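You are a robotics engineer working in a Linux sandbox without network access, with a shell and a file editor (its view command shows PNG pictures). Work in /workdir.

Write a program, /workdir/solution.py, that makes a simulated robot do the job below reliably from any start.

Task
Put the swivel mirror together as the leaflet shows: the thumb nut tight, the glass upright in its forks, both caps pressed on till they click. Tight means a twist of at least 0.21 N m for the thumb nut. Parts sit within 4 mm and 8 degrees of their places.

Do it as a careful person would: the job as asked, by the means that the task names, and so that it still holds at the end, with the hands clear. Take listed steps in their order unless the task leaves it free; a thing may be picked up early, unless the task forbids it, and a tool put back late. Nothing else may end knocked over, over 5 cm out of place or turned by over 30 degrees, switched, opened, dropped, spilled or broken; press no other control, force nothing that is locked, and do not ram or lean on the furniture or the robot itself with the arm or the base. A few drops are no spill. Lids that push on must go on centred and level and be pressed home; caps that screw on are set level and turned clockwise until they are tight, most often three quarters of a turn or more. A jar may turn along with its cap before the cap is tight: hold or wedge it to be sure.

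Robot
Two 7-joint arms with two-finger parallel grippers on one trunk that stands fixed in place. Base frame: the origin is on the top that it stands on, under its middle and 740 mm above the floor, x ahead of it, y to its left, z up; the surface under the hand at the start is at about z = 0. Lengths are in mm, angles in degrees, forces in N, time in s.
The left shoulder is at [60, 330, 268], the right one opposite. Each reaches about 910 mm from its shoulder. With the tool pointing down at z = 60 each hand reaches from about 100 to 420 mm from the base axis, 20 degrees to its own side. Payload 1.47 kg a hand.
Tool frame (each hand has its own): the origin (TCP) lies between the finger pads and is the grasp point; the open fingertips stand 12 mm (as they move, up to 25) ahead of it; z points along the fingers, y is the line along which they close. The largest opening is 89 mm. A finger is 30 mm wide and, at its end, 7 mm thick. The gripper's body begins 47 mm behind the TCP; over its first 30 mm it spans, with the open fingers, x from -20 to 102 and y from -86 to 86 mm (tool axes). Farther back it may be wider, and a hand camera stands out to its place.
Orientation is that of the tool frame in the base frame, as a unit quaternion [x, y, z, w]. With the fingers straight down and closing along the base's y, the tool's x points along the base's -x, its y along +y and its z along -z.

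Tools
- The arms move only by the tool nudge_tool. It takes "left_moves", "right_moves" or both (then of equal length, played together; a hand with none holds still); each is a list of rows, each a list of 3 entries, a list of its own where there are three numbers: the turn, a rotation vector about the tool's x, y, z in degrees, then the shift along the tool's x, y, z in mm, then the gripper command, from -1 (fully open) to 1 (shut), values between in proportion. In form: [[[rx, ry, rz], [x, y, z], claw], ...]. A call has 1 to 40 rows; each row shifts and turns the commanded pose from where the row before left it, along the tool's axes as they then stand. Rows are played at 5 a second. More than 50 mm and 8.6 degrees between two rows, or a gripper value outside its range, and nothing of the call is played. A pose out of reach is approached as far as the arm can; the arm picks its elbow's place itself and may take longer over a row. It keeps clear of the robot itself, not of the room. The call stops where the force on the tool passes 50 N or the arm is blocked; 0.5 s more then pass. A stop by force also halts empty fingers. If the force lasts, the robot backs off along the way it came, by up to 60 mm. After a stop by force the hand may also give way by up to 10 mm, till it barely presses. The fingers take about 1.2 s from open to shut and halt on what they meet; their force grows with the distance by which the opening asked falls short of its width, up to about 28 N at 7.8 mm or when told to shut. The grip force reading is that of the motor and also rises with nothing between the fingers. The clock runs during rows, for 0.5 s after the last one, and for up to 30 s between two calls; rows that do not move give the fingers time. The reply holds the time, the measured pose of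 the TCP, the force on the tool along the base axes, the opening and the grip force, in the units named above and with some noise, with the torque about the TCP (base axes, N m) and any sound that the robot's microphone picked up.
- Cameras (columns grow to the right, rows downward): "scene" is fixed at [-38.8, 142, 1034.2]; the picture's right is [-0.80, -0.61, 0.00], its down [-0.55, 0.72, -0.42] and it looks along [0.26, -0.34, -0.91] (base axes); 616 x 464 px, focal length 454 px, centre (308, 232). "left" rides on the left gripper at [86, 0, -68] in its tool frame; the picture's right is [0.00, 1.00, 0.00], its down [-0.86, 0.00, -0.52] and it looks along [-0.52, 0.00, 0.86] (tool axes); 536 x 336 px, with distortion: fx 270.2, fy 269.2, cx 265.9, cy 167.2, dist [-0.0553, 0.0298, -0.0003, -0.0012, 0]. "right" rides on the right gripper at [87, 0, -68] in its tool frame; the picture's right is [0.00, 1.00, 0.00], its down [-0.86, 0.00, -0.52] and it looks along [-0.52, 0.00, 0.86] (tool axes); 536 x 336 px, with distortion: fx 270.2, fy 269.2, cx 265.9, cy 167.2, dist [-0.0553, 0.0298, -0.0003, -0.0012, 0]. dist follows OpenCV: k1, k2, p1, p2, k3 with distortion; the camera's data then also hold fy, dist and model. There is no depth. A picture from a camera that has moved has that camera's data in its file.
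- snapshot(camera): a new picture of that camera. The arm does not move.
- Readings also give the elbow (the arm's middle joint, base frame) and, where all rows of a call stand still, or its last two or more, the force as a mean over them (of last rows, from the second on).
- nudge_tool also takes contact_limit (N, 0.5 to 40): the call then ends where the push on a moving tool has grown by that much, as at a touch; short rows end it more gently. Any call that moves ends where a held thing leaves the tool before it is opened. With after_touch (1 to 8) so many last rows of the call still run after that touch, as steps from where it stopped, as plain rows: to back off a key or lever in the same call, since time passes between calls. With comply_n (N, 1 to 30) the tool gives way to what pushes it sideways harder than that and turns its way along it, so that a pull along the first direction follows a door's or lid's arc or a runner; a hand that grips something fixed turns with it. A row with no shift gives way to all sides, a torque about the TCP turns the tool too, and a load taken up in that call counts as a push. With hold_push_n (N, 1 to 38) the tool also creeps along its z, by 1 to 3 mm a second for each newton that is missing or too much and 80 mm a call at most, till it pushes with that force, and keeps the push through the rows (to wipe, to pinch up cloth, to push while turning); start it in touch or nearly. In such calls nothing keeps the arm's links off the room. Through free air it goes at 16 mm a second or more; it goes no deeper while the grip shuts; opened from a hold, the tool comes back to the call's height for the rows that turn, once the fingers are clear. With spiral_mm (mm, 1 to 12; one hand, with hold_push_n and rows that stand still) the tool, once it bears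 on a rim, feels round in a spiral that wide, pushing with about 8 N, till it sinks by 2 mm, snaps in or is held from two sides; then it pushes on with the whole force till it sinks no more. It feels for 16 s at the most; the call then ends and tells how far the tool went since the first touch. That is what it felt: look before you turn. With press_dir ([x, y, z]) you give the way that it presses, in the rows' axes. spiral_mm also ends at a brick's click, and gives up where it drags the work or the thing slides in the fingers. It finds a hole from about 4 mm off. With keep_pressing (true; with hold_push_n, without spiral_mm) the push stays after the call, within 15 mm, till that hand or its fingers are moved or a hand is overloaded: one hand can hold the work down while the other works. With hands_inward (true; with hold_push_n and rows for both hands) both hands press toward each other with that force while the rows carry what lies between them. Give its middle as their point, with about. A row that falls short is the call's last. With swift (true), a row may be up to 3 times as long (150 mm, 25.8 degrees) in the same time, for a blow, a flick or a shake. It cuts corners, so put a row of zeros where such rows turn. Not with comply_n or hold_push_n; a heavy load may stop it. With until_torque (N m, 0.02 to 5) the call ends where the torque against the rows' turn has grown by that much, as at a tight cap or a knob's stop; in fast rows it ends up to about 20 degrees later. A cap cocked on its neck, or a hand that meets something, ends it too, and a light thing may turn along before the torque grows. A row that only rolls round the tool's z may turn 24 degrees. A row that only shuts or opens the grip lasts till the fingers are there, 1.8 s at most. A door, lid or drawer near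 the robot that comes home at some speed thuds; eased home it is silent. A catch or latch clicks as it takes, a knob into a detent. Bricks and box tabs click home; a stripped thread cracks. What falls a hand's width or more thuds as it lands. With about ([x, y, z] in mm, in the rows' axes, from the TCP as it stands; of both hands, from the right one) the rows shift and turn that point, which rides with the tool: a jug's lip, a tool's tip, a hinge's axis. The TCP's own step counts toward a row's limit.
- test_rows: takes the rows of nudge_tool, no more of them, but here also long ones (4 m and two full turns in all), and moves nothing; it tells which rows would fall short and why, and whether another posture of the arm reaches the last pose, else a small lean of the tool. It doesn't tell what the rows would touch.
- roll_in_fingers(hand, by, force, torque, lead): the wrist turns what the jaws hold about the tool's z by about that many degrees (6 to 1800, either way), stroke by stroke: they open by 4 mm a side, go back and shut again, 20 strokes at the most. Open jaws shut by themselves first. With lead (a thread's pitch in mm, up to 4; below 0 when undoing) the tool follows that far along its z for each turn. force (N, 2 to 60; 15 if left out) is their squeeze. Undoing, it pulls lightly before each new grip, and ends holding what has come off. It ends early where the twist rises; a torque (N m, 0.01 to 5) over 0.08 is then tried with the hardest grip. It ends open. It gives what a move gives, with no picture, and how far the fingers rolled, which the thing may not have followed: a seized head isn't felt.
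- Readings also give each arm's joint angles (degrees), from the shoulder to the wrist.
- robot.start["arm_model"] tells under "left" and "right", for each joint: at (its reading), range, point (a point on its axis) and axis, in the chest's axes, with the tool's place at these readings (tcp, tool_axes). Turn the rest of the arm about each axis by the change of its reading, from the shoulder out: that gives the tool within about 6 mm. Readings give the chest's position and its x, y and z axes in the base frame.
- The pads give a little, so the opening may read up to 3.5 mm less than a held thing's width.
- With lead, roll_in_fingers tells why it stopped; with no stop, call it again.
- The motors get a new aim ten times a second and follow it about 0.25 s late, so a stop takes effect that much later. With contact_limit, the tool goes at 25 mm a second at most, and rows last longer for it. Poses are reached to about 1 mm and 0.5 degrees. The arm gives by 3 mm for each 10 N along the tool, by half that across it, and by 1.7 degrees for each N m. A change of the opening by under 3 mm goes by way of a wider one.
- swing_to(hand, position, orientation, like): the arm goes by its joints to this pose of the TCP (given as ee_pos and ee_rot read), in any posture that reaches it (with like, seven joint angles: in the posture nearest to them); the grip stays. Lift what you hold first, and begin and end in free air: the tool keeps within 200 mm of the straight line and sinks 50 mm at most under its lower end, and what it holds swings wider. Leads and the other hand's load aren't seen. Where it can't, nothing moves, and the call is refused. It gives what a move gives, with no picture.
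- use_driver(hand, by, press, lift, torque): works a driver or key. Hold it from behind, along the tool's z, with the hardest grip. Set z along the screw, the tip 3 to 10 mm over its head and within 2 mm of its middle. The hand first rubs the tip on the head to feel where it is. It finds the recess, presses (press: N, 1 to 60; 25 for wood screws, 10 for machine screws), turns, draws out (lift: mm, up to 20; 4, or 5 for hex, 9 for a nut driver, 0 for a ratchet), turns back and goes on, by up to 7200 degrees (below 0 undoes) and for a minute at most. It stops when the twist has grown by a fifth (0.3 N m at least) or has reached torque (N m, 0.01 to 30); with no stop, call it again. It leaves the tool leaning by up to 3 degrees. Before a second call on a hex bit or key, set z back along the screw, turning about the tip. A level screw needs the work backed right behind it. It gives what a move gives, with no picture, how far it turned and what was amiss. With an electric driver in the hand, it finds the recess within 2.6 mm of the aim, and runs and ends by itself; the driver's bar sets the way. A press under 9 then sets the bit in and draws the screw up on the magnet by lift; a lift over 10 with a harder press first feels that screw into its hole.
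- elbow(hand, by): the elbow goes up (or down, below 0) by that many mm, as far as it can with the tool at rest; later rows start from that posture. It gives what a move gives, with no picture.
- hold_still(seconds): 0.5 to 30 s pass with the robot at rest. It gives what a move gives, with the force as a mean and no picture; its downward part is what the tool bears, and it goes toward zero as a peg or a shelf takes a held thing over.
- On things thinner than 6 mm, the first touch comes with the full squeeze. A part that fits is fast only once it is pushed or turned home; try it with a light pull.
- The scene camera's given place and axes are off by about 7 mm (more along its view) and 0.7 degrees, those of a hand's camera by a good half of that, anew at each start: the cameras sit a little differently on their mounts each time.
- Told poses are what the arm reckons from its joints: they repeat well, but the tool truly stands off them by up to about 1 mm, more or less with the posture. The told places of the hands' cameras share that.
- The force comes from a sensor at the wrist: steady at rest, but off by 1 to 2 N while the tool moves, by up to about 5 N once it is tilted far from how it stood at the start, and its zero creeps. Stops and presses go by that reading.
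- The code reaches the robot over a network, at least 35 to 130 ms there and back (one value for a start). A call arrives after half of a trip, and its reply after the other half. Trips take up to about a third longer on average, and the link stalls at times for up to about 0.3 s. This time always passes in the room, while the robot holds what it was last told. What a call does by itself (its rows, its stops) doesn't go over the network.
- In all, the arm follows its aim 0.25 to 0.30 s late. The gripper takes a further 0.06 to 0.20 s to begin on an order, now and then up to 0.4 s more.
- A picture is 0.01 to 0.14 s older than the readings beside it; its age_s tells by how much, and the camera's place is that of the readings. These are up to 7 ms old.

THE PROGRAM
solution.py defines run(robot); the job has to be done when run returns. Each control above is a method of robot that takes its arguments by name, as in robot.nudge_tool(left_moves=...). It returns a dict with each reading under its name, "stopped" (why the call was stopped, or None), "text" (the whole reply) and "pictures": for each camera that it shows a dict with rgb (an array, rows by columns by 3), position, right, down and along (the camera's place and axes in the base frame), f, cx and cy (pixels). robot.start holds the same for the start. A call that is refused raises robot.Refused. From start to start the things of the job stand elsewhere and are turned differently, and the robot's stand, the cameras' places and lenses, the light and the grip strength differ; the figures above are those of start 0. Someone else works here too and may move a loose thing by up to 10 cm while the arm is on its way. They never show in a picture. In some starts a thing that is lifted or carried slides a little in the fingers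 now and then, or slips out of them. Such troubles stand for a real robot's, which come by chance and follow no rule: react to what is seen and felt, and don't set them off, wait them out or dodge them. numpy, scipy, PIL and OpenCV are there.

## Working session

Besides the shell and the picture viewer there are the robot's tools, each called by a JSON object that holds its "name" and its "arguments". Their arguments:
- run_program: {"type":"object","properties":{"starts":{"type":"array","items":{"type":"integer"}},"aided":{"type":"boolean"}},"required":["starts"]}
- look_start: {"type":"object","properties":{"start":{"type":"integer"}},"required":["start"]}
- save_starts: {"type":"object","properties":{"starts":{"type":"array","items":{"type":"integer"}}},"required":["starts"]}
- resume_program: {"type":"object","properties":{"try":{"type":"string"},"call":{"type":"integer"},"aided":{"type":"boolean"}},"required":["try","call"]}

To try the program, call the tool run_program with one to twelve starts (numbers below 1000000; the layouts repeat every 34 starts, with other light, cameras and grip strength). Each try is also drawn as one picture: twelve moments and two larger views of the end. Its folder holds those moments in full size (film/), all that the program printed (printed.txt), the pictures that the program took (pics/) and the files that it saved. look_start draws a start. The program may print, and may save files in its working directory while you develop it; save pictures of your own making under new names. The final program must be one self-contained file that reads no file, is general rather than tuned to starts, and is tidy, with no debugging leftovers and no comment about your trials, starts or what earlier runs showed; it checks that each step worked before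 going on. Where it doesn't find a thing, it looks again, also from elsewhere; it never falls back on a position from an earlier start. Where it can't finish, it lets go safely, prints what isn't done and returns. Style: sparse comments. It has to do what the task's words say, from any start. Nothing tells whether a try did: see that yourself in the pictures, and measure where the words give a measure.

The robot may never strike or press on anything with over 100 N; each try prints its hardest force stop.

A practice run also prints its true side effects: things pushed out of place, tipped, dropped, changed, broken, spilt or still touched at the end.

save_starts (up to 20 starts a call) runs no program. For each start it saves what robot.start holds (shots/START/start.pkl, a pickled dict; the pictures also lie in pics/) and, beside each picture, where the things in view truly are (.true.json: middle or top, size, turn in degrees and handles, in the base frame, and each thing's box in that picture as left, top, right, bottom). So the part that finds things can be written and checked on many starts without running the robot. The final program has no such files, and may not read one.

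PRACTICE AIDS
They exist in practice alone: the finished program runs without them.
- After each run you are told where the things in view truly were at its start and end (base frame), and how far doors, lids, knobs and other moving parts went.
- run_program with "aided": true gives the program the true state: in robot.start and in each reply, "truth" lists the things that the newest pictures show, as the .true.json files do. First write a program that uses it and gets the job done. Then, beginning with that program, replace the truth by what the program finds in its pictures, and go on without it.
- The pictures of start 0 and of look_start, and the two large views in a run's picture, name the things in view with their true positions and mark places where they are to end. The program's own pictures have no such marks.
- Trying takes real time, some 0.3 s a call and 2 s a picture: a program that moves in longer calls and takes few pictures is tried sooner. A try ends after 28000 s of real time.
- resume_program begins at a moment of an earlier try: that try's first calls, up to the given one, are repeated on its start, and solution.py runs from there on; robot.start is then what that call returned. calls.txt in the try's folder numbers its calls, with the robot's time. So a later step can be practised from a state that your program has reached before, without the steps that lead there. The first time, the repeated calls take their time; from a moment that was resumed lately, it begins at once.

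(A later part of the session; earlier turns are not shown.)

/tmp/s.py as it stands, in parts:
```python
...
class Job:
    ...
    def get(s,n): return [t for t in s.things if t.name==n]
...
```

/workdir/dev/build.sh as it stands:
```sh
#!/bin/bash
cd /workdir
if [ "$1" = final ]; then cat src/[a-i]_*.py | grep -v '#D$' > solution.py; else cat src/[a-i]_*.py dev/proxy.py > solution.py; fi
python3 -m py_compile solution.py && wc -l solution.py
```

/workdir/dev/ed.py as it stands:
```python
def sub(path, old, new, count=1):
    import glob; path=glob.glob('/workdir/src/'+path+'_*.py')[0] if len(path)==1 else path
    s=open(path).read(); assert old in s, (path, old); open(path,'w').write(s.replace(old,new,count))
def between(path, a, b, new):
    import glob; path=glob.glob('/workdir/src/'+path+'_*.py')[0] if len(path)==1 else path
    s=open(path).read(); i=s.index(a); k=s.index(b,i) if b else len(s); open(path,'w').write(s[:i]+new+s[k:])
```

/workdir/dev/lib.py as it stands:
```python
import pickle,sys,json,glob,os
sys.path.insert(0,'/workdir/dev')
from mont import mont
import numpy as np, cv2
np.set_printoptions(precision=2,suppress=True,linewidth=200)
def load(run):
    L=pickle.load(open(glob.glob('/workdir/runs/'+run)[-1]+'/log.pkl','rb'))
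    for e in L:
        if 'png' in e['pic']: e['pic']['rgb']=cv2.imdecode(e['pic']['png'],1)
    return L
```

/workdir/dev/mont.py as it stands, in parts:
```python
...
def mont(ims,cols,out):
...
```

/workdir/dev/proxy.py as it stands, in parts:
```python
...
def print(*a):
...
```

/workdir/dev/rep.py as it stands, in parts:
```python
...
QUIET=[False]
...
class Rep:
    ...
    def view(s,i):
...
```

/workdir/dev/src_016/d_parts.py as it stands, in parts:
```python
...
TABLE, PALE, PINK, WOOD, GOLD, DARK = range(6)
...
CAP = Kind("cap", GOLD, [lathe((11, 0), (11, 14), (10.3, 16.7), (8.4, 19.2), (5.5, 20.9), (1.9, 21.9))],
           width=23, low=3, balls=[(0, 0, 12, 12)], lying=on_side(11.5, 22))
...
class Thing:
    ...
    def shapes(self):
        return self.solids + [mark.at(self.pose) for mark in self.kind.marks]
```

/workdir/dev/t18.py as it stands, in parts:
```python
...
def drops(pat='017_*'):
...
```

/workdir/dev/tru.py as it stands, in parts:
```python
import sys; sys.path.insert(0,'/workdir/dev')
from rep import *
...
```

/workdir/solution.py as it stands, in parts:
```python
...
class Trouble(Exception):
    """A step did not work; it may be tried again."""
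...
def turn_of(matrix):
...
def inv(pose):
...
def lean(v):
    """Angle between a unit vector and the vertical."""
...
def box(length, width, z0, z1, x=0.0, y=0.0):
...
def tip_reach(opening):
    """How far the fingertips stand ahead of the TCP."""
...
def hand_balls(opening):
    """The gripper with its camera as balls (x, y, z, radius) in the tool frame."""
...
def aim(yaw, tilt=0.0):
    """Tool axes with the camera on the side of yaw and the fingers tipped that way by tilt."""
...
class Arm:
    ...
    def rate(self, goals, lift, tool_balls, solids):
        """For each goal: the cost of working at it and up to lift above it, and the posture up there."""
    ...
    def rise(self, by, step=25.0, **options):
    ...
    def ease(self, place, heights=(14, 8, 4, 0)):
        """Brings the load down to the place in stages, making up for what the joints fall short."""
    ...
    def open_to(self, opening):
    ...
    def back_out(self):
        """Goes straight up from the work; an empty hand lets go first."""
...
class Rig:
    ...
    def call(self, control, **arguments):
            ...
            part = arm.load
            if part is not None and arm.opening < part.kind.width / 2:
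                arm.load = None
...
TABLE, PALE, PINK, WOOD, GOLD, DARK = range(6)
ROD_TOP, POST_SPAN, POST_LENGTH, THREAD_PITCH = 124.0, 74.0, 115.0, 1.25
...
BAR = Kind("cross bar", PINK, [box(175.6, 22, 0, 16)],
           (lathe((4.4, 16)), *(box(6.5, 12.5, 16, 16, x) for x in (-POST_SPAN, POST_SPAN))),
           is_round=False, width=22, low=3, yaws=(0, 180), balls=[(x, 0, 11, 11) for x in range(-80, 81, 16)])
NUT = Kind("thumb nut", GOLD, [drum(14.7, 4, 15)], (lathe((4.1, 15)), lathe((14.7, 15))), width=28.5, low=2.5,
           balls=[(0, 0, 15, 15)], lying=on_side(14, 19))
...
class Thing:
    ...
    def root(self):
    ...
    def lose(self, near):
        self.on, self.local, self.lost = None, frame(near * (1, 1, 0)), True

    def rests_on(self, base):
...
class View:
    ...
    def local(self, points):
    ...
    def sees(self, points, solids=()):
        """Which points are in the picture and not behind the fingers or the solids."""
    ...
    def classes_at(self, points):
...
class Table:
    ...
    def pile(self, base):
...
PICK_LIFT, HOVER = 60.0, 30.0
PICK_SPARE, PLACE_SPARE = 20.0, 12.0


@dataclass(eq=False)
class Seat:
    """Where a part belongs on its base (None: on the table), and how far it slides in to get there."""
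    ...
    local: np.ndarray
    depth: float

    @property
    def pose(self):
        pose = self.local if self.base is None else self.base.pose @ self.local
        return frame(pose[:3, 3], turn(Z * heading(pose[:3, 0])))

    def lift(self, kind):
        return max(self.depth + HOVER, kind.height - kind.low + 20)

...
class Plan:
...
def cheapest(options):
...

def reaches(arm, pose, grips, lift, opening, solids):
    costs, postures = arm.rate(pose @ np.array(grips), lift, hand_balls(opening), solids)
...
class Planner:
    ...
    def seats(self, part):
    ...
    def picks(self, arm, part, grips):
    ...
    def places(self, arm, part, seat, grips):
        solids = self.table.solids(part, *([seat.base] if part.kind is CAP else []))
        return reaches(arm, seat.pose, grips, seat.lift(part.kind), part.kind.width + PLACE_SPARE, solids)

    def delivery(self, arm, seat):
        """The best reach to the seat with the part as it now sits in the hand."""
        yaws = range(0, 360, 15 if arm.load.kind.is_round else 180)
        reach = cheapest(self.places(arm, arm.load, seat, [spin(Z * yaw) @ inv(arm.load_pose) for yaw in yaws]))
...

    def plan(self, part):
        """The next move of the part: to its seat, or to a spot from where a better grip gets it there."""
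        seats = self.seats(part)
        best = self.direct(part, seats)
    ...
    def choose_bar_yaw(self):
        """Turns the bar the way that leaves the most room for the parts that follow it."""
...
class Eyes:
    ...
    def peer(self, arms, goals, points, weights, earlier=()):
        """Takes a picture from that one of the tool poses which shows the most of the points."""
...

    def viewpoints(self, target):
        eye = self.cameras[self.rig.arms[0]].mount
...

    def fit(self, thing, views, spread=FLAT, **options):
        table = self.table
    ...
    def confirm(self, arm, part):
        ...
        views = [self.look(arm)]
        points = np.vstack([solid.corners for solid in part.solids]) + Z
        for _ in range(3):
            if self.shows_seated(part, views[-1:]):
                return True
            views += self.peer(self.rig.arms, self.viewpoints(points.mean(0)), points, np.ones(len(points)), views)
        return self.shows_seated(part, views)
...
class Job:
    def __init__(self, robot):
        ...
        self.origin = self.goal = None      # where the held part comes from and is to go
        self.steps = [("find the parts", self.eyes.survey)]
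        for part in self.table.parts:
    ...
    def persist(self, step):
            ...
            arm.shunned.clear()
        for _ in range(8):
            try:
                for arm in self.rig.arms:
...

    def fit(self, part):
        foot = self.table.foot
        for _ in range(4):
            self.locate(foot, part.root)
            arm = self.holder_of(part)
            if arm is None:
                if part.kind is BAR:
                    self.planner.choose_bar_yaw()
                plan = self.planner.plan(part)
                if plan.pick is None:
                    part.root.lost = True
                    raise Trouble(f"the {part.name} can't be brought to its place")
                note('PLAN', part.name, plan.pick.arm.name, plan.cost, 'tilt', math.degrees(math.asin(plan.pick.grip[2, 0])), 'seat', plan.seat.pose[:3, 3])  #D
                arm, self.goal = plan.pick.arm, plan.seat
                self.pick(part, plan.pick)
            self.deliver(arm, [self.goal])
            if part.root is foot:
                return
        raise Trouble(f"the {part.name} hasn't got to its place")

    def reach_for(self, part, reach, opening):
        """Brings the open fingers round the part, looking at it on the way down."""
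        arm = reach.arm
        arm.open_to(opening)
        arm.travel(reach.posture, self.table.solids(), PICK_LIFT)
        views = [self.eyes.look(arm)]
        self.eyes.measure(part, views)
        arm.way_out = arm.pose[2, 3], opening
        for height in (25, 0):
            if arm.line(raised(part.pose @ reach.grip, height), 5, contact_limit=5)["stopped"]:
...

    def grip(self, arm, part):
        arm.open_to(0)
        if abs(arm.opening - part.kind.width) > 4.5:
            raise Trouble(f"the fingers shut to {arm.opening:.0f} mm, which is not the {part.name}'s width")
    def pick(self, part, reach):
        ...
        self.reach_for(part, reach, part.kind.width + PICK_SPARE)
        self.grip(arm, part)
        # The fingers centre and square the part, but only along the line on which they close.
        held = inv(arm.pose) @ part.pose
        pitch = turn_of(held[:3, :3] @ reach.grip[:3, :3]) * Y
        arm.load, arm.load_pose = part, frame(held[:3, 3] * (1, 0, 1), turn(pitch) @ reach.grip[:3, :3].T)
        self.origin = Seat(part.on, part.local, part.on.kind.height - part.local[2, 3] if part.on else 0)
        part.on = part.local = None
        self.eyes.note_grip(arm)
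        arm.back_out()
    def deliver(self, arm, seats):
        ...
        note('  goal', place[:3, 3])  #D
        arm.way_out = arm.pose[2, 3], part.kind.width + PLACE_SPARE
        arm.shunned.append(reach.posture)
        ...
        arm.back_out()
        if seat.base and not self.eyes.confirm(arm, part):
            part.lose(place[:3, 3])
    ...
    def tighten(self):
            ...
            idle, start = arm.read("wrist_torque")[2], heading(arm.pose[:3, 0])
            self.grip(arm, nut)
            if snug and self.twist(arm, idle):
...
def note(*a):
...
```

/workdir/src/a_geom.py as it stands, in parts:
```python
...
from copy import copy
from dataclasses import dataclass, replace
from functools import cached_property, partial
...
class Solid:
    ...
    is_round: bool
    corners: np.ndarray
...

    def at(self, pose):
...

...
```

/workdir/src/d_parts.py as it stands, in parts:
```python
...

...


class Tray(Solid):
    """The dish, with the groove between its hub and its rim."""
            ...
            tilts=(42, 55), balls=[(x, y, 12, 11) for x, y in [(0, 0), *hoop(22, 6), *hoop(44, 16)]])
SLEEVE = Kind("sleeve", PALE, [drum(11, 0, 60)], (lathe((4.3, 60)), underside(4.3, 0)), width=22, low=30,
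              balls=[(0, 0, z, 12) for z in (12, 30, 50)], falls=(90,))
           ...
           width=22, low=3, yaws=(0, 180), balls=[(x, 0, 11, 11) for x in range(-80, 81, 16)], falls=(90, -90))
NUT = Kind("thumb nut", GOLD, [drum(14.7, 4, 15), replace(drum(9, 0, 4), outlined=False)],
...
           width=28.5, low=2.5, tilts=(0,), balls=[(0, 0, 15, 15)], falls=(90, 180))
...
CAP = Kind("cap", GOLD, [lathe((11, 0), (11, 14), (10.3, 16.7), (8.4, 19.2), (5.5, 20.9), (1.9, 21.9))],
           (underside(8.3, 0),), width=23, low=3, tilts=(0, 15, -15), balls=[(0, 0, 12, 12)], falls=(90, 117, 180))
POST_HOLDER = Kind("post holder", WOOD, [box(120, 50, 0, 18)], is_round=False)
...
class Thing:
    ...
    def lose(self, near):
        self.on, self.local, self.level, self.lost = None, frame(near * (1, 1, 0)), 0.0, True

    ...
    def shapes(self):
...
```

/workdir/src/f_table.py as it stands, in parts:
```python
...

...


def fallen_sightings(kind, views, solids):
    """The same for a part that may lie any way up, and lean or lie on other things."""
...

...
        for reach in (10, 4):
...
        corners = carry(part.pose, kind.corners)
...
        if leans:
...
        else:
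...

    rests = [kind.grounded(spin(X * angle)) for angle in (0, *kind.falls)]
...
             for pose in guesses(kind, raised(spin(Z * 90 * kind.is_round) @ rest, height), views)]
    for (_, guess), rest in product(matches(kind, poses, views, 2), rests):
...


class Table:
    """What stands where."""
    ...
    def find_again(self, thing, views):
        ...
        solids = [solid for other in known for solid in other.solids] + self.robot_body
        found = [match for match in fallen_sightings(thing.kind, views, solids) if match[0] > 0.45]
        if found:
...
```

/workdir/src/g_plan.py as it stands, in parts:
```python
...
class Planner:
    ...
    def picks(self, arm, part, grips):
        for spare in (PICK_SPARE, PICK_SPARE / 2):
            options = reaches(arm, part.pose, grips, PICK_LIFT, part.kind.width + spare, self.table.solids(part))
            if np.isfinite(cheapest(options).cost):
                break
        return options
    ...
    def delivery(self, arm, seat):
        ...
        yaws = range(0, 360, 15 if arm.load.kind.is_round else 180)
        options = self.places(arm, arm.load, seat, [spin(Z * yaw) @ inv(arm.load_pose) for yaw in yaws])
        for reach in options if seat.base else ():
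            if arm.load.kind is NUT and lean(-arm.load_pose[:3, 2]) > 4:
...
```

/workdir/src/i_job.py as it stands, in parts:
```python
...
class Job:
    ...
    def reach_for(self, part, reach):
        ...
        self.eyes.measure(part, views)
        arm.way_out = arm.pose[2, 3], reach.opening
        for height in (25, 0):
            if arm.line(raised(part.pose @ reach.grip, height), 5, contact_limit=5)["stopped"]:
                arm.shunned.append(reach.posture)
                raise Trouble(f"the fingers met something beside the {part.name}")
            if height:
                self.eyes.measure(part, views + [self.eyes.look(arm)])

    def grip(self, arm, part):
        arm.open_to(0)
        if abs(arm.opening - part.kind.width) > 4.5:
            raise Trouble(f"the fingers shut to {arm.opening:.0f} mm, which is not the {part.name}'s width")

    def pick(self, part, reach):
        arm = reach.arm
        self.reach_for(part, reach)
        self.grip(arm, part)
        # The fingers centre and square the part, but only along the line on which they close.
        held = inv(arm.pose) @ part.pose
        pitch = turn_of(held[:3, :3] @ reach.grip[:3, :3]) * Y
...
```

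View /workdir/view/m.png

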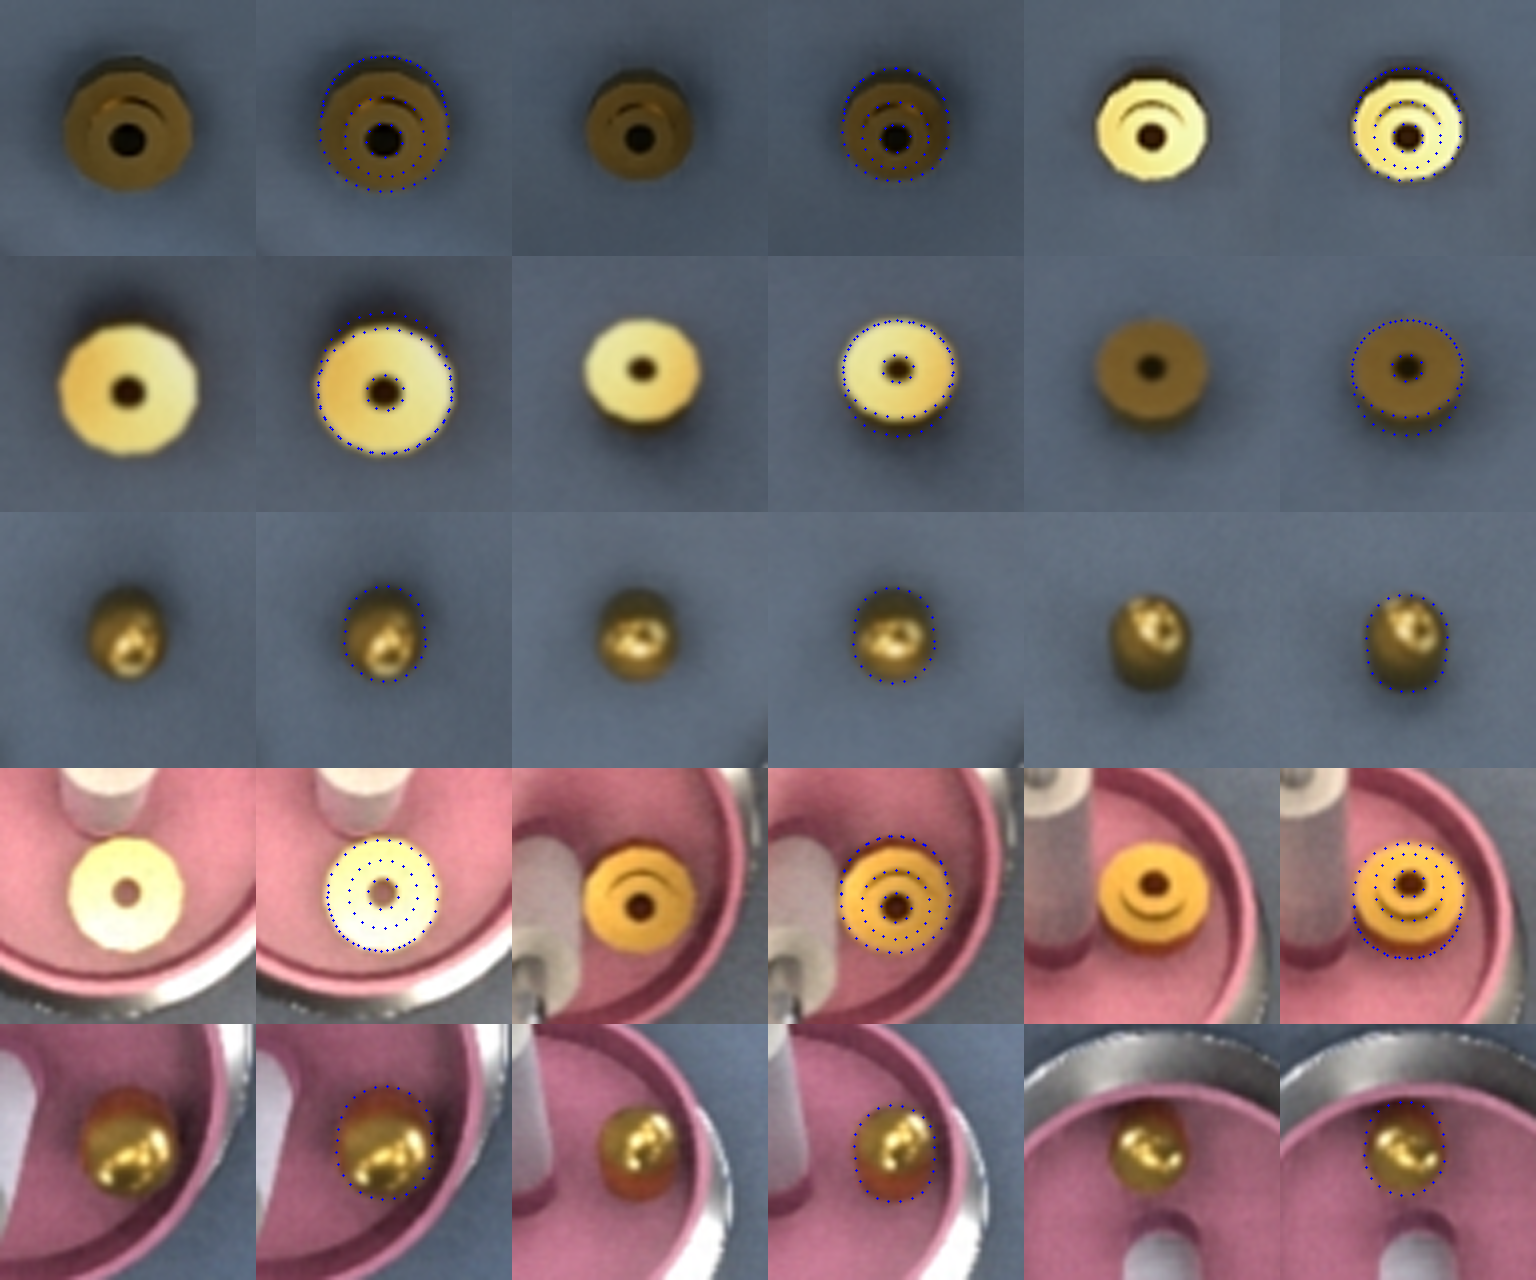

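```bash
cd /workdir && cat > /tmp/e3.py <<'EOF'
import sys; sys.path.insert(0,'/workdir/dev')
from ed import *
sub('a',"""    corners: np.ndarray

    def at(self, pose):
        return type(self)(pose @ self.pose, self.half, self.is_round, carry(pose, self.corners))""",
"""    corners: np.ndarray
    outlined: bool = True

    def at(self, pose):
        return type(self)(pose @ self.pose, self.half, self.is_round, carry(pose, self.corners), self.outlined)""")
sub('a',"import dataclass","import dataclass, replace")
sub('d',"class Tray(Solid):",'''def underside(radius, height):
    return lathe((radius, -height)).at(spin(X * 180))


class Tray(Solid):''')
sub('d',"(lathe((4.3, 60)), lathe((4.3, 0)))","(lathe((4.3, 60)), underside(4.3, 0))")
sub('d',"""drum(9, 0, 4)],
           (lathe((4.1, 15)), lathe((14.7, 15)), lathe((4.1, 0))),""","""replace(drum(9, 0, 4), outlined=False)],
           (lathe((4.1, 15)), lathe((14.7, 15)), underside(4.1, 0), underside(9, 4), underside(14.7, 4)),""")
sub('d',"(lathe((8.3, 0)),)","(underside(8.3, 0),)")
sub('d',"""        return self.solids + [mark.at(self.pose) for mark in self.kind.marks]""",
"""        marks = [mark.at(self.pose) for mark in self.kind.marks]
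        return [solid for solid in self.solids if solid.outlined] + [mark for mark in marks if mark.pose[2, 2] > -0.5]""")
between('f',"def fallen_sightings","class Table:",'''def floor_under(point, solids):
    """Height of what lies below the point."""
    line = np.linspace(point * (1, 1, 0), point, 200)
    return line[clearance(line[:, None], 0, solids) < 0, 2].max(initial=0)


def fallen_sightings(kind, views, solids):
    """The same for a part that may lie any way up, and lean or lie on other things."""
    def middle_of(pose):
        return kind.solids[0].at(pose).pose[:3, 3]

    def judge(start, spread):
        part = Thing(kind, local=climb(kind, start, views)[1])
        for reach in (10, 4):
            share = align([[part]], views, solids, spread, frame(middle_of(part.pose)), reach)
        corners = carry(part.pose, kind.corners)
        leans = norm(part.pose[2, :3] - start[2, :3]) > 0.09
        gap = corners[:, 2].min()
        if leans:
            gap = min(gap, max(clearance(np.vstack(np.linspace(corners, corners.mean(0), 12)), 3, solids), 0))
        else:
            gap -= floor_under(middle_of(part.pose), solids)
        doubt = 0.04 * (spread is not FLAT) + 0.05 * leans + max(abs(gap) - 1.5, 0) / 15
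        return 0.3 * score(kind, part.pose, views) + 0.7 * share - doubt, part.pose

    rests = [kind.grounded(spin(X * angle)) for angle in (0, *kind.falls)]
    poses = [pose for rest in rests for height in range(0, 210, 11)
             for pose in guesses(kind, raised(spin(Z * 90 * kind.is_round) @ rest, height), views)]
    for (_, guess), rest in product(matches(kind, poses, views, 2), rests):
        middle = middle_of(guess)
        for yaw in range(0, 360, 60 if kind.colour == GOLD and abs(rest[2, 2]) < 0.9 else 360):
            pose = frame(middle, turn(Z * (heading(guess[:3, 0]) + yaw))) @ frame(-middle_of(rest)) @ rest
            yield judge(raised(kind.grounded(pose), floor_under(middle, solids)), FLAT)
            yield judge(pose, (5, 5, 5, 7, 7, 7))


''')
EOF
python3 /tmp/e3.py; OMP_NUM_THREADS=1 python3 dev/t22.py "thumb nut,dish,cross bar" & OMP_NUM_THREADS=1 python3 dev/t22.py "cap,sleeve" > /tmp/o2 2>&1; wait; cat /tmp/o2
```

```text
102 [13, 14, 15] thumb nut ([202.0, 218.0, 8.0], -11.0, 180) err [ 0.   0.1 -0.5] lean 180 0.92/180 0.89/180 0.75/0 0.68/0 0.49/90 0.48/90 t10
102 [27, 28, 29] cross bar ([383.0, -69.0, 8.0], -124.0, 0) err [ 0.3  0.3 -0.2] lean 0 0.97/0 0.97/0 0.93/1 0.52/90 0.51/90 0.50/90 t4
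102 [48, 49, 50] dish ([249.0, -258.0, 20.0], -15.0, 14) err [ 0.5  0.5 -0.4] lean 13 0.89/13 0.89/13 0.71/0 0.70/0 t1
103 [13, 14, 15] thumb nut ([182.0, 70.0, 8.0], 172.0, 0) err [-0.6  0.6 -0.3] lean 0 0.87/0 0.87/0 0.83/2 0.83/2 0.60/180 0.60/180 t11
103 [27, 28, 29] cross bar ([283.0, 39.0, 11.0], 81.0, 90) err [0.  0.2 0.2] lean 90 0.93/90 0.93/90 0.93/90 0.93/90 0.89/90 0.89/90 t3
103 [48, 49, 50] dish ([255.0, -143.0, 9.0], 98.0, 0) err [-0.4  0.2 -1.3] lean 0 0.98/0 0.98/0 0.94/0 0.94/0 t1
104 [13, 14, 15] thumb nut ([372.0, 220.0, 8.0], 76.0, 0) err [-1.1  0.3 -0.2] lean 0 0.91/0 0.90/0 0.88/1 0.87/1 0.68/180 0.66/180 t11
104 [27, 28, 29] cross bar ([462.0, 364.0, 8.0], 90.0, 0) err [-0.9 -0.  -0.2] lean 0 0.93/0 0.92/0 0.89/2 0.89/2 0.57/90 0.56/90 t3
104 [48, 49, 50] dish ([191.0, 200.0, 9.0], -156.0, 0) err [-0.2  0.7 -1.3] lean 0 0.99/0 0.99/0 0.95/0 0.95/0 t1
105 [24, 25, 26] thumb nut ([394.0, -259.0, 30.0], -81.0, 180) err [-0.   0.5 -0.5] lean 180 0.88/180 0.88/180 0.84/179 0.83/180 0.81/0 0.81/0 t10
105 [38, 39, 40] cross bar ([409.0, -344.0, 11.0], 3.0, 90) err [-0.6 -0.1 -0.4] lean 90 0.93/90 0.93/90 0.93/90 0.93/90 0.89/90 0.89/90 t3
106 [31, 32, 33] cross bar ([283.0, 103.0, 11.0], 106.0, 90) err [ 0.2 -0.2  1. ] lean 90 0.94/90 0.94/90 0.93/90 0.93/90 0.90/90 0.90/90 t4
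108 [34, 35, 36] cross bar ([270.0, 120.0, 8.0], -136.0, 0) err [-0.4  0.5  0.4] lean 0 0.97/0 0.97/0 0.93/1 0.78/101 0.78/101 0.75/79 t3
109 [27, 28, 29] thumb nut ([306.0, -135.0, 8.0], -75.0, 0) err [-0.7 -0.3 -1.2] lean 0 0.93/0 0.92/0 0.87/2 0.86/2 0.73/180 0.73/177 t9
109 [41, 42, 43] cross bar ([219.0, 69.0, 8.0], 9.0, 180) err [-0.3 -0.2  1. ] lean 0 0.93/0 0.93/0 0.90/0 0.89/0 0.74/92 0.73/92 t3
110 [13, 14, 15] thumb nut ([416.0, 306.0, 8.0], 125.0, 0) err [ 0.4  0.3 -0.3] lean 0 0.89/0 0.88/0 0.84/1 0.83/1 0.63/180 0.62/180 t9
110 [24, 25, 26] cross bar ([93.0, 18.0, 11.0], -135.0, 90) err [ 0.2 -0.  -0.1] lean 90 0.84/90 0.84/90 0.84/90 0.83/90 0.82/91 0.81/89 t3
110 [45, 46, 47] dish ([197.0, 40.0, 25.0], -129.0, 19) err [ 0.9 -0.3 -1.7] lean 19 0.84/19 0.83/19 0.53/0 0.52/0 t1
102 [20, 21, 22] cap ([226.0, 400.0, 12.0], 24.0, 90) err [ 0.1  0.1 -0.2] lean 90 0.92/90 0.79/90 0.79/90 0.68/90 0.67/117 0.67/117 t8
102 [34, 35, 36] cap ([270.0, -238.0, 12.0], 38.0, 90) err [ 0.3 -0.5 -0.7] lean 90 0.92/90 0.92/90 0.89/90 0.89/90 0.85/88 0.85/88 t7
102 [41, 42, 43] sleeve ([192.0, 15.0, 10.0], 156.0, 90) err [0.4 0.5 0.4] lean 90 0.96/90 0.92/90 0.68/90 t1
103 [20, 21, 22] cap ([884.0, -30.0, 11.0], 170.0, 0) err [-1.  -0.2  0.2] lean 0 0.94/0 0.90/0 0.83/6 0.82/6 0.68/90 0.68/90 t8
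103 [34, 35, 36] cap ([562.0, -171.0, 11.0], -84.0, 0) err [ 0.6 -0.  -0.6] lean 0 0.84/0 0.84/90 0.80/90 0.80/90 0.79/2 0.73/82 t7
103 [41, 42, 43] sleeve ([188.0, -220.0, 10.0], 62.0, 90) err [0.3 0.4 0.4] lean 90 0.95/90 0.95/90 0.91/90 0.91/90 t2
104 [20, 21, 22] cap ([504.0, 348.0, 12.0], -32.0, 90) err [-1.3 -0.3 -0.8] lean 90 0.92/90 0.92/90 0.92/90 0.87/90 0.87/92 0.86/95 t7
104 [34, 35, 36] cap ([362.0, 189.0, 12.0], -121.0, 90) err [138.  154.4  -0.8] lean 85 0.90/85 0.90/85 0.89/90 0.89/90 0.88/90 0.88/90 t6
104 [41, 42, 43] sleeve ([341.0, 45.0, 10.0], -75.0, 90) err [-0.9  0.4  0.1] lean 90 0.92/90 0.88/91 t1
105 [31, 32, 33] cap ([452.0, -341.0, 11.0], 30.0, 180) err [-0.3  0.1  0.3] lean 180 0.80/180 0.78/176 0.65/90 0.65/90 0.64/90 0.64/90 t7
105 [45, 46, 47] cap ([300.0, -58.0, 11.0], -143.0, 0) err [-0.3  0.  -1. ] lean 0 0.84/0 0.82/0 0.78/3 0.75/3 0.58/90 0.57/117 t7
106 [24, 25, 26] cap ([332.0, -531.0, 11.0], 92.0, 0) err [ 0.8 -0.3 -1.7] lean 0 0.81/0 0.80/0 0.73/1 0.73/1 0.60/90 0.60/90 t7
108 [27, 28, 29] cap ([314.0, -318.0, 33.0], 137.0, 0) err [ 28.8 105.2 -21.9] lean 0 0.55/0 0.54/90 0.54/90 0.53/90 0.53/90 0.53/90 t6
108 [41, 42, 43] cap ([354.0, -569.0, 12.0], 179.0, 90) err [ 0.1 -0.7 -0.5] lean 90 0.91/90 0.91/90 0.91/90 0.89/90 0.89/90 0.89/90 t6
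109 [34, 35, 36] cap ([629.0, 88.0, 11.0], -167.0, 0) err [-0.9 -0.4 -0.7] lean 0 0.94/0 0.94/0 0.90/0 0.90/0 0.67/90 0.67/90 t6
110 [31, 32, 33] cap ([264.0, -33.0, 12.0], 74.0, 117) err [-0.2  0.1 -0.9] lean 117 0.82/117 0.82/117 0.82/117 0.81/116 0.81/116 0.81/116 t5
110 [38, 39, 40] sleeve ([222.0, 61.0, 10.0], -13.0, 90) err [-0.2  0.1  0.3] lean 90 0.93/90 0.89/90 t1
```

```bash
cd /workdir && cat > dev/t24.py <<'EOF'
from t18 import *
import rep
rep.QUIET[0]=True
for s,r,name,ix,tr in drops('017_start108'):
    if ix[0]!=27: continue
    r.at(ix[0]); V=[r.view(i) for i in ix]; tb=r.tb
    W=[v.without(GOLD,tb.caps[1].solids+tb.leaflet.solids+r.rig.body) for v in V]
    P=frame(tr[0])@frame(-Z*11)
    print(score(CAP,P,W),[w.overlap(CAP.solids[0].at(P),GOLD) for w in W])
    pal=np.array([(90,60,40),(255,255,255),(180,100,255),(30,80,140),(0,220,255),(0,0,0)],np.uint8)
    mont([v.rgb[:,:,::-1] for v in V]+[pal[v.classes] for v in V],3,'view/m.png')
    poses=[p for h in range(0,210,11) for p in guesses(CAP,frame(Z*h),W)]
    for v,p in matches(CAP,poses,W,4): print(v,p[:3,3])
EOF
OMP_NUM_THREADS=1 python3 dev/t24.py
```

```text
0.6124401188910521 [(np.float64(0.6668194317140239), np.float64(0.9809782608695652), np.float64(18.66812793486229)), (np.float64(0.6022880215343204), np.float64(0.9791666666666666), np.float64(14.924410565372746)), (np.float64(0.6357615894039735), np.float64(0.9747023809523809), np.float64(15.489346516306753))]
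0.6650523244422674 [ 340.42 -212.58    0.  ]
0.6187703143547079 [ 314.09 -318.31   22.  ]
0.527490713702155 [ 342.2  -225.51   22.  ]
0.37596583264574795 [ 297.87 -205.73  132.  ]
```

View /workdir/view/m.png

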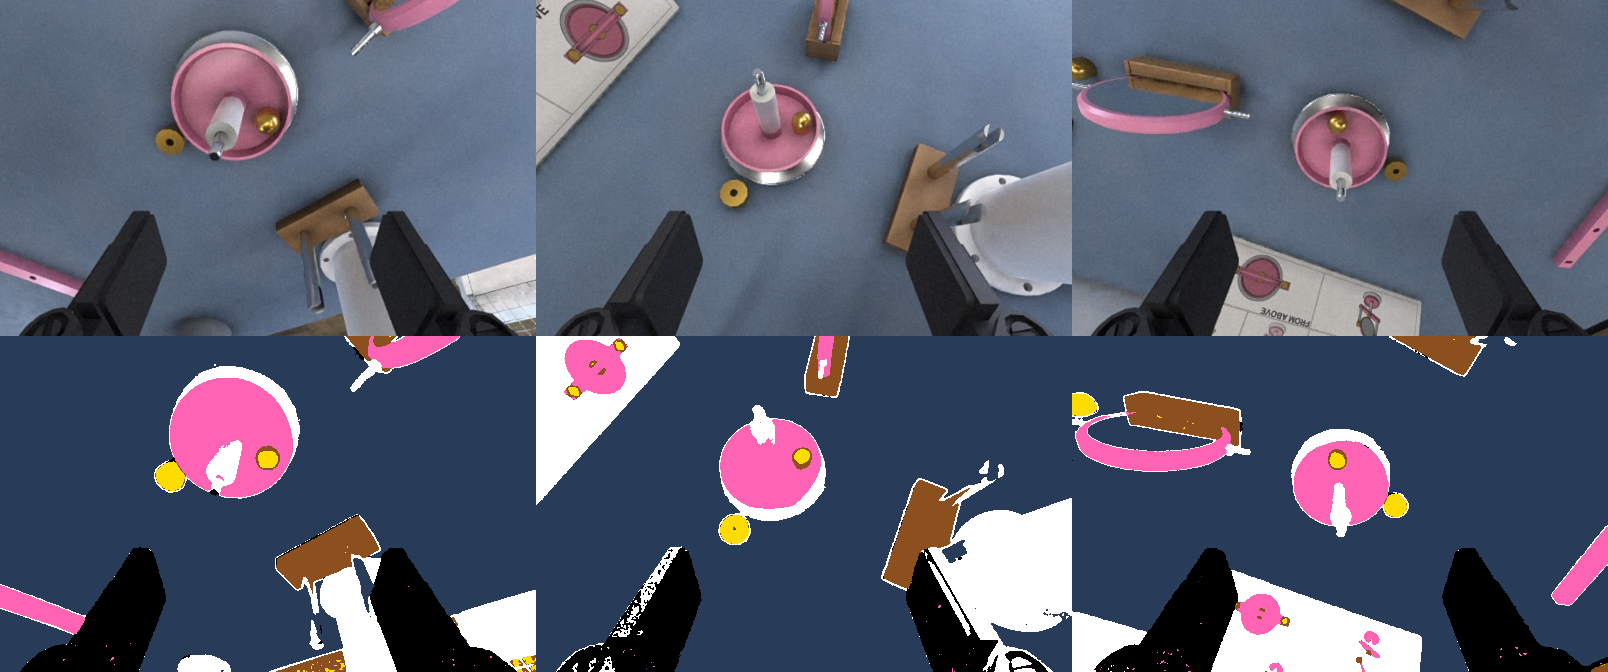

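```bash
cd /workdir && python3 - <<'EOF'
import sys; sys.path.insert(0,'/workdir/dev')
from ed import *
sub('f',"for reach in (10, 4):\n            share","for reach in (10, 4) if kind.colour == PINK else (3, 3):\n            share")
EOF
OMP_NUM_THREADS=1 python3 dev/t22.py "thumb nut,sleeve" & OMP_NUM_THREADS=1 python3 dev/t22.py "cap" > /tmp/o2 2>&1; wait; cat /tmp/o2
```

```text
102 [13, 14, 15] thumb nut ([202.0, 218.0, 8.0], -11.0, 180) err [ 0.   0.1 -0.5] lean 180 0.92/180 0.88/180 0.75/0 0.68/0 0.50/90 0.48/90 t10
102 [41, 42, 43] sleeve ([192.0, 15.0, 10.0], 156.0, 90) err [0.4 0.5 0.4] lean 90 0.95/90 0.92/90 0.68/90 t1
103 [13, 14, 15] thumb nut ([182.0, 70.0, 8.0], 172.0, 0) err [-0.6  0.6 -0.2] lean 0 0.87/0 0.87/0 0.84/2 0.83/2 0.61/180 0.61/180 t10
103 [41, 42, 43] sleeve ([188.0, -220.0, 10.0], 62.0, 90) err [0.3 0.4 0.4] lean 90 0.95/90 0.95/90 0.91/90 t2
104 [13, 14, 15] thumb nut ([372.0, 220.0, 8.0], 76.0, 0) err [-1.1  0.3 -0.2] lean 0 0.91/0 0.91/0 0.88/1 0.87/0 0.67/180 0.66/180 t10
104 [41, 42, 43] sleeve ([341.0, 45.0, 10.0], -75.0, 90) err [-0.9  0.4  0.1] lean 90 0.92/90 0.88/91 t1
105 [24, 25, 26] thumb nut ([394.0, -259.0, 30.0], -81.0, 180) err [-0.   0.5 -0.4] lean 180 0.88/180 0.88/180 0.85/179 0.81/0 0.81/0 0.72/0 t10
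109 [27, 28, 29] thumb nut ([306.0, -135.0, 8.0], -75.0, 0) err [-0.7 -0.3 -1.1] lean 0 0.92/0 0.92/0 0.86/2 0.86/2 0.74/180 0.73/180 t10
110 [13, 14, 15] thumb nut ([416.0, 306.0, 8.0], 125.0, 0) err [ 0.4  0.3 -0.3] lean 0 0.89/0 0.88/0 0.84/1 0.83/1 0.63/180 0.63/180 t10
110 [38, 39, 40] sleeve ([222.0, 61.0, 10.0], -13.0, 90) err [-0.2  0.1  0.3] lean 90 0.93/90 0.88/90 t1
102 [20, 21, 22] cap ([226.0, 400.0, 12.0], 24.0, 90) err [ 0.1  0.1 -0.2] lean 90 0.92/90 0.90/93 0.83/96 0.77/90 0.77/90 0.72/98 t7
102 [34, 35, 36] cap ([270.0, -238.0, 12.0], 38.0, 90) err [ 0.3 -0.5 -0.7] lean 90 0.88/90 0.88/90 0.88/90 0.88/90 0.87/90 0.87/90 t7
103 [20, 21, 22] cap ([884.0, -30.0, 11.0], 170.0, 0) err [-1.  -0.2  0.1] lean 0 0.93/0 0.91/0 0.88/4 0.86/5 0.73/90 0.68/90 t7
103 [34, 35, 36] cap ([562.0, -171.0, 11.0], -84.0, 0) err [-377.6  236.1    0.1] lean 90 0.82/90 0.82/90 0.82/90 0.81/1 0.80/0 0.79/82 t6
104 [20, 21, 22] cap ([504.0, 348.0, 12.0], -32.0, 90) err [-1.3 -0.3 -0.7] lean 90 0.91/90 0.91/90 0.91/90 0.90/90 0.88/95 0.86/94 t7
104 [34, 35, 36] cap ([362.0, 189.0, 12.0], -121.0, 90) err [138.3 154.4  -0.9] lean 90 0.89/90 0.89/90 0.88/90 0.88/90 0.88/90 0.86/0 t6
105 [31, 32, 33] cap ([452.0, -341.0, 11.0], 30.0, 180) err [-0.2  0.1  0.3] lean 180 0.80/180 0.68/90 0.67/117 0.66/90 0.65/90 0.61/90 t7
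105 [45, 46, 47] cap ([300.0, -58.0, 11.0], -143.0, 0) err [-0.3  0.1 -1.1] lean 0 0.84/0 0.82/0 0.79/1 0.76/3 0.63/117 0.63/117 t7
106 [24, 25, 26] cap ([332.0, -531.0, 11.0], 92.0, 0) err [ 0.8 -0.2 -1.8] lean 0 0.83/0 0.79/0 0.70/1 0.69/3 0.60/90 0.59/90 t7
108 [27, 28, 29] cap ([314.0, -318.0, 33.0], 137.0, 0) err [ 0.8 -0.5 -1.3] lean 2 0.72/2 0.72/0 0.59/90 0.56/117 0.56/96 0.56/0 t7
108 [41, 42, 43] cap ([354.0, -569.0, 12.0], 179.0, 90) err [ 0.2 -0.7 -0.3] lean 90 0.92/90 0.92/90 0.92/90 0.90/90 0.90/90 0.90/90 t7
109 [34, 35, 36] cap ([629.0, 88.0, 11.0], -167.0, 0) err [-0.9 -0.4 -0.7] lean 0 0.92/0 0.92/0 0.90/1 0.90/1 0.70/90 0.70/90 t7
110 [31, 32, 33] cap ([264.0, -33.0, 12.0], 74.0, 117) err [-0.3  0.2 -1. ] lean 117 0.82/117 0.82/117 0.82/117 0.76/104 0.76/104 0.76/104 t6
```

```bash
cd /workdir && cat > /tmp/e4.py <<'EOF'
import sys; sys.path.insert(0,'/workdir/dev')
from ed import *
sub('f',"if match[0] > 0.45]","if match[0] > 0.58]")
between('h',"    def viewpoints(self","    def fit(self",'''    def viewpoints(self, target, tilts, distances):
        eye = self.cameras[self.rig.arms[0]].mount
        return [frame(target, aim(yaw, tilt)) @ frame(-carry(eye, (0, -0.15 * far, far)))
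                for yaw, tilt, far in product(range(0, 360, 30), tilts, distances)]

    def inspect(self, thing, earlier):
        """Takes a close, slanted picture of the thing from a new side."""
        points = carry(thing.pose, thing.kind.corners) + Z
        near = 215 + norm(np.ptp(points, axis=0)) / 2
        goals = self.viewpoints(points.mean(0), (-18, 0, 55), (near, near + 70))
        return self.peer(self.rig.arms, goals, points, np.ones(len(points)), earlier)

    def seek(self, thing):
        """Searches outward from where the thing was, till two close pictures agree on it."""
        table, views, close = self.table, [], []
        points = np.array(list(product(range(-100, 901, 30), range(-810, 811, 30), [20.0])))
        points = points[clearance(points[:, None], 0, table.solids(*table.pile(thing)) + self.rig.body) > 0]
        former = X * 300 if thing.pose is None else thing.pose[:3, 3]
        weights = 1 / (1 + (norm(points - former) / 150) ** 3)
        for _ in range(22):
            new = [] if thing.lost else self.inspect(thing, close)
            close = close[-1:] + new if new else []
            if not new:
                target = points[weights.argmax()]
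                new = self.peer(self.rig.arms, self.viewpoints(target, (0, 25, 50), (320, 430)), points, weights, views)
                weights[norm(points - target) < 120] *= 0.5
            for view in new:
                views.append(view)
                weights[view.classes_at(points) == TABLE] *= 0.15
                table.find_again(thing, views[-3:])
            if not thing.lost and sum(view.sees(thing.pose[None, :3, 3])[0] for view in close) == 2:
                if table.bar.on is thing:
                    self.find_bar(views[-3:])
                thing.leeway += 0.15 * (norm(thing.pose[:3, 3] - former) < 6)
                return
        thing.lost = True

''')
sub('h',"""        points = np.vstack([solid.corners for solid in part.solids]) + Z
        for _ in range(3):""","""        for _ in range(3):""")
sub('h',"views += self.peer(self.rig.arms, self.viewpoints(points.mean(0)), points, np.ones(len(points)), views)","views += self.inspect(part, views)")
sub('d',"""        self.on, self.local, self.level, self.lost = None, frame(near * (1, 1, 0)), 0.0, True""",
"""        self.on, self.local, self.lost = None, frame(near * (1, 1, 0)), True
        self.level = self.leeway = 0.0""")

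# planning
sub('g',"""    depth: float

    @property
    def pose(self):
        pose = self.local if self.base is None else self.base.pose @ self.local
""","""    depth: float
    loose: bool = False     # the part may topple there

    @property
    def pose(self):
        if self.base is None:
            return self.local
        pose = self.base.pose @ self.local
""")
sub('g',"""PICK_SPARE, PLACE_SPARE = 20.0, 12.0
""","""PICK_SPARE, PLACE_SPARE = 20.0, 12.0
TUMBLES = ((55, -33), (-33, 55), (42, -33), (-18, 55), (28, -33), (0, 55), (30, 30), (0, 0))    # the hand's tilts
RIGHTED, HALF_WAY, ONLY_MOVED = 0.0, 10.0, 25.0     # costs of what a tumble achieves
""")
sub('g',"def reaches(",'''def grip_width(kind, grip):
    return kind.height if abs(grip[2, 1]) > 0.7 else kind.width


def corner_grip(kind, pose, yaw, tilt):
    """A shallow grip on a fallen part, which leaves room to set it down turned."""
    axes, slant = aim(yaw, tilt), math.radians(abs(tilt))
    middle = kind.solids[0].at(pose).pose[:3, 3]
    floor = middle[2] if kind is BAR else carry(pose, kind.corners)[:, 2].min()
    height = max(middle[2] - floor, 8)
    aside = -np.sign(tilt) * max(15 - (height - 2.5 - 4 * math.cos(slant)) / max(math.sin(slant), 0.01), 0)
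    grip = inv(pose) @ frame((*middle[:2], floor + height), axes)
    return grip @ frame((-aside, 0, 4 - tip_reach(grip_width(kind, grip))))


def tumbles(kind, pose):
    """Ways to tip a fallen part toward upright, as (cost, grip, its pose when let go over the origin)."""
    flipped = lean(pose[:3, 2]) > 150
    if kind is BAR:
        grips = [corner_grip(kind, pose, heading(pose[:3, 0]) + yaw, tilt) for yaw in (0, 180) for tilt in TILTS]
        ways = [(grip, X * roll) for grip in grips for roll in (-54, 0, 54)]
    else:
        yaws = heading(pose[:3, 2]) + np.arange(0, 360, 30 if flipped else 90)
        grips = [(corner_grip(kind, pose, yaw, first), last - first) for yaw in yaws for first, last in TUMBLES]
        ways = [(grip, grip[:3, 1] * by) for grip, by in grips]
    for grip, turned in ways:
        lie = frame(axes=pose[:3, :3] @ turn(turned)) @ inv(kind.solids[0].pose)
        askew = lean(lie[:3, 2] if 180 in kind.falls else np.abs(lie[:3, 2]))
        width = grip_width(kind, grip)
        tips = box(30, width + PLACE_SPARE + 14, 0, tip_reach(width)).at(lie @ grip).corners
        lie = raised(lie, -min(carry(lie, kind.corners)[:, 2].min(), tips[:, 2].min() - 1))
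        if askew < 0.8 * heading((kind.height, kind.width)):
            yield RIGHTED + askew / 6, grip, lie
        elif flipped and askew < 110:
            yield HALF_WAY + abs(askew - 90) / 3, grip, lie
        elif not turned.any():
            yield ONLY_MOVED, grip, lie


def reaches(''')
sub('g',"""        for spare in (PICK_SPARE, PICK_SPARE / 2):
            options = reaches(arm, part.pose, grips, PICK_LIFT, part.kind.width + spare, self.table.solids(part))
""","""        for spare in (PICK_SPARE, PICK_SPARE / 2):
            opening = grip_width(part.kind, grips[0]) + spare
            options = reaches(arm, part.pose, grips, PICK_LIFT, opening, self.table.solids(part))
""")
sub('g',"""        return reaches(arm, seat.pose, grips, seat.lift(part.kind), part.kind.width + PLACE_SPARE, solids)""",
"""        opening = grip_width(part.kind, grips[0]) + PLACE_SPARE
        return reaches(arm, seat.pose, grips, seat.lift(part.kind), opening, solids)""")
sub('g',"yaws = range(0, 360, 15 if arm.load.kind.is_round else 180)","yaws = (0, -10, 10) if seat.loose else range(0, 360, 15 if arm.load.kind.is_round else 180)")
sub('g',"""        options = self.places(arm, arm.load, seat, [spin(Z * yaw) @ inv(arm.load_pose) for yaw in yaws])
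""","""        options = self.places(arm, arm.load, seat, [spin(seat.pose[2, :3] * yaw) @ inv(arm.load_pose) for yaw in yaws])
""")
sub('g',"""    def plan(self, part):
        \"\"\"The next move of the part: to its seat, or to a spot from where a better grip gets it there.\"\"\"
""",'''    def tumble(self, part):
        """A move that tips a fallen part toward upright, or at least lays it where that can be done."""
        kind, arms, best = part.kind, self.rig.arms, Plan()
        spots, yaws = self.spots(part, part.pose[:3, 3]), np.array([spin(Z * yaw) for yaw in range(0, 360, 20)])

        def by_yaw(arm, spot, lie, grip):
            opening = grip_width(kind, grip) + PLACE_SPARE
            return arm.rate(spot.local @ yaws @ lie @ grip, PICK_LIFT, hand_balls(opening), self.table.solids(part))[0]

        options = [(self.picks(arm, part, [grip])[0], extra, lie)
                   for extra, grip, lie in tumbles(kind, part.pose) for arm in arms]
        for pick, extra, lie in sorted(options, key=lambda option: option[0].cost + option[1])[:5]:
            rest = kind.grounded(lie)
            nexts = [way for way in tumbles(kind, rest) if way[0] < extra >= HALF_WAY]
            nexts = sorted(nexts, key=lambda way: way[0])[:2]
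            for rank, spot in enumerate(spots):
                costs = pick.cost + extra + rank / 2
                if costs + 2 + len(nexts) < best.cost:
                    costs += by_yaw(pick.arm, spot, lie, pick.grip)
                    costs += np.min([by_yaw(arm, spot, rest, grip) for _, grip, _ in nexts for arm in arms] or [0], 0)
                    seat = Seat(None, spot.local @ yaws[costs.argmin()] @ lie, 0, True)
                    best = cheapest([best, Plan(costs.min(), pick, seat)])
        return best

    def plan(self, part):
        """The next move of the part: to its seat, or to a spot from where a better grip gets it there."""
        if lean(part.pose[:3, 2]) > 45:
            return self.tumble(part)
''')

# job
sub('i',"""        self.steps = [("find""","""        self.misses = 0                     # how often it has failed to go in
        self.steps = [("find""")
sub('i',"        for _ in range(8):\n            try:","        for _ in range(10):\n            try:")
between('i',"    def fit(self, part):","    def reach_for",'''    def fit(self, part):
        foot = self.table.foot
        for _ in range(8):
            self.locate(foot, part.root)
            arm = self.holder_of(part)
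            if arm is None:
                self.note_arrival(part)
                if part.root is foot:
                    return
                if part.kind is BAR and lean(part.pose[:3, 2]) < 45:
                    self.planner.choose_bar_yaw()
                plan = self.planner.plan(part)
                if plan.pick is None:
                    part.root.lost = True
                    raise Trouble(f"the {part.name} can't be brought to its place")
                note('PLAN', part.name, plan.pick.arm.name, plan.cost, 'tilt', math.degrees(math.asin((part.pose @ plan.pick.grip)[2, 0])), 'seat', plan.seat.pose[:3, 3], 'lean', lean(part.pose[:3, 2]), lean(plan.seat.pose[:3, 2]))  #D
                arm, self.goal, self.misses = plan.pick.arm, plan.seat, 0
                self.pick(part, plan.pick)
            # A part that doesn't go in is put down and gripped anew.
            self.deliver(arm, [self.goal] if self.misses < 2 else [])
        raise Trouble(f"the {part.name} hasn't got to its place")

    def note_arrival(self, part):
        """A part that was lost may turn out to be in its place."""
        for seat in self.planner.seats(part):
            if part.on is None and norm((part.pose - seat.pose)[:3, 3]) < 3.5 and lean(part.pose[:3, 2]) < 8:
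                part.on, part.pose = seat.base, frame(seat.pose[:3, 3], turn(Z * heading(part.pose[:3, 0])))

''')
sub('i',"""    def grip(self, arm, part):
        arm.open_to(0)
        if abs(arm.opening - part.kind.width) > 4.5:""","""    def grip(self, part, reach):
        arm = reach.arm
        arm.open_to(0)
        if abs(arm.opening - grip_width(part.kind, reach.grip)) > 4.5:""")
sub('i',"self.grip(arm, part)","self.grip(part, reach)")
sub('i',"self.grip(arm, nut)","self.grip(nut, reach)")
sub('i',"""        pitch = turn_of(held[:3, :3] @ reach.grip[:3, :3]) * Y
        arm.load, arm.load_pose = part, frame(held[:3, 3] * (1, 0, 1), turn(pitch) @ reach.grip[:3, :3].T)
        self.origin = Seat(part.on, part.local, part.on.kind.height - part.local[2, 3] if part.on else 0)
""","""        pitch = turn_of(held[:3, :3] @ reach.grip[:3, :3]) * Y
        held[1, 3] = inv(reach.grip)[1, 3]
        arm.load, arm.load_pose = part, frame(held[:3, 3], turn(pitch) @ reach.grip[:3, :3].T)
        self.origin = Seat(part.on, part.local, part.on.kind.height - part.local[2, 3] if part.on else 0, not part.on)
""")
between('i',"        arm.way_out = arm.pose[2, 3], part.kind.width + PLACE_SPARE","        if seat.base and not self.eyes.confirm",'''        arm.way_out = arm.pose[2, 3], reach.opening
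        arm.shunned.append(reach.posture)
        if seat.base is None:
            arm.ease(raised(place, 14), [0])
            self.lower(arm, place, 0, 3)
        else:
            self.misses += 1
            {CAP: self.press_on, NUT: self.start_nut}.get(part.kind, self.slide_in)(arm, place, seat.depth)
        arm.shunned.pop()
        arm.load, part.on, part.local = None, seat.base, seat.local
        if seat.base and part.kind is NUT:
            part.local = raised(seat.local, -THREAD_PITCH)
        if seat.loose or self.misses and seat.base is None:
            part.lose(place[:3, 3])
            arm.rise(1.5)
            arm.open_to(reach.opening)
            arm.line(arm.aimed @ frame(Z * -15), 3)
        arm.back_out()
''')
sub('c',"arm.opening < part.kind.width / 2:","arm.opening < min(part.kind.width, part.kind.height) * 0.6:")
sub('i',"""\"\"\"Lowers the part till it bears on something, slowly at the mouth and at the end; tells how far it has to go.\"\"\"""",
"""\"\"\"Lowers the part till it bears on something, slowly at the mouth and the end; tells how far is left.\"\"\"""")
EOF
python3 /tmp/e4.py; dev/build.sh final; python3 dev/names.py solution.py; dev/build.sh
```

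```text
2020 solution.py
undefined set()
attrs {'transpose', 'pop', 'get', 'setter', 'append', 'search', 'argmax', 'add', 'as_matrix', 'snapshot', 'insert', 'mean', 'as_quat', 'reduce', 'astype', 'fromkeys', 'eigh', 'as_rotvec', 'argmin', 'join', 'Refused', 'T', 'tolist', 'reshape'}
once []
long []
2082 solution.py
```

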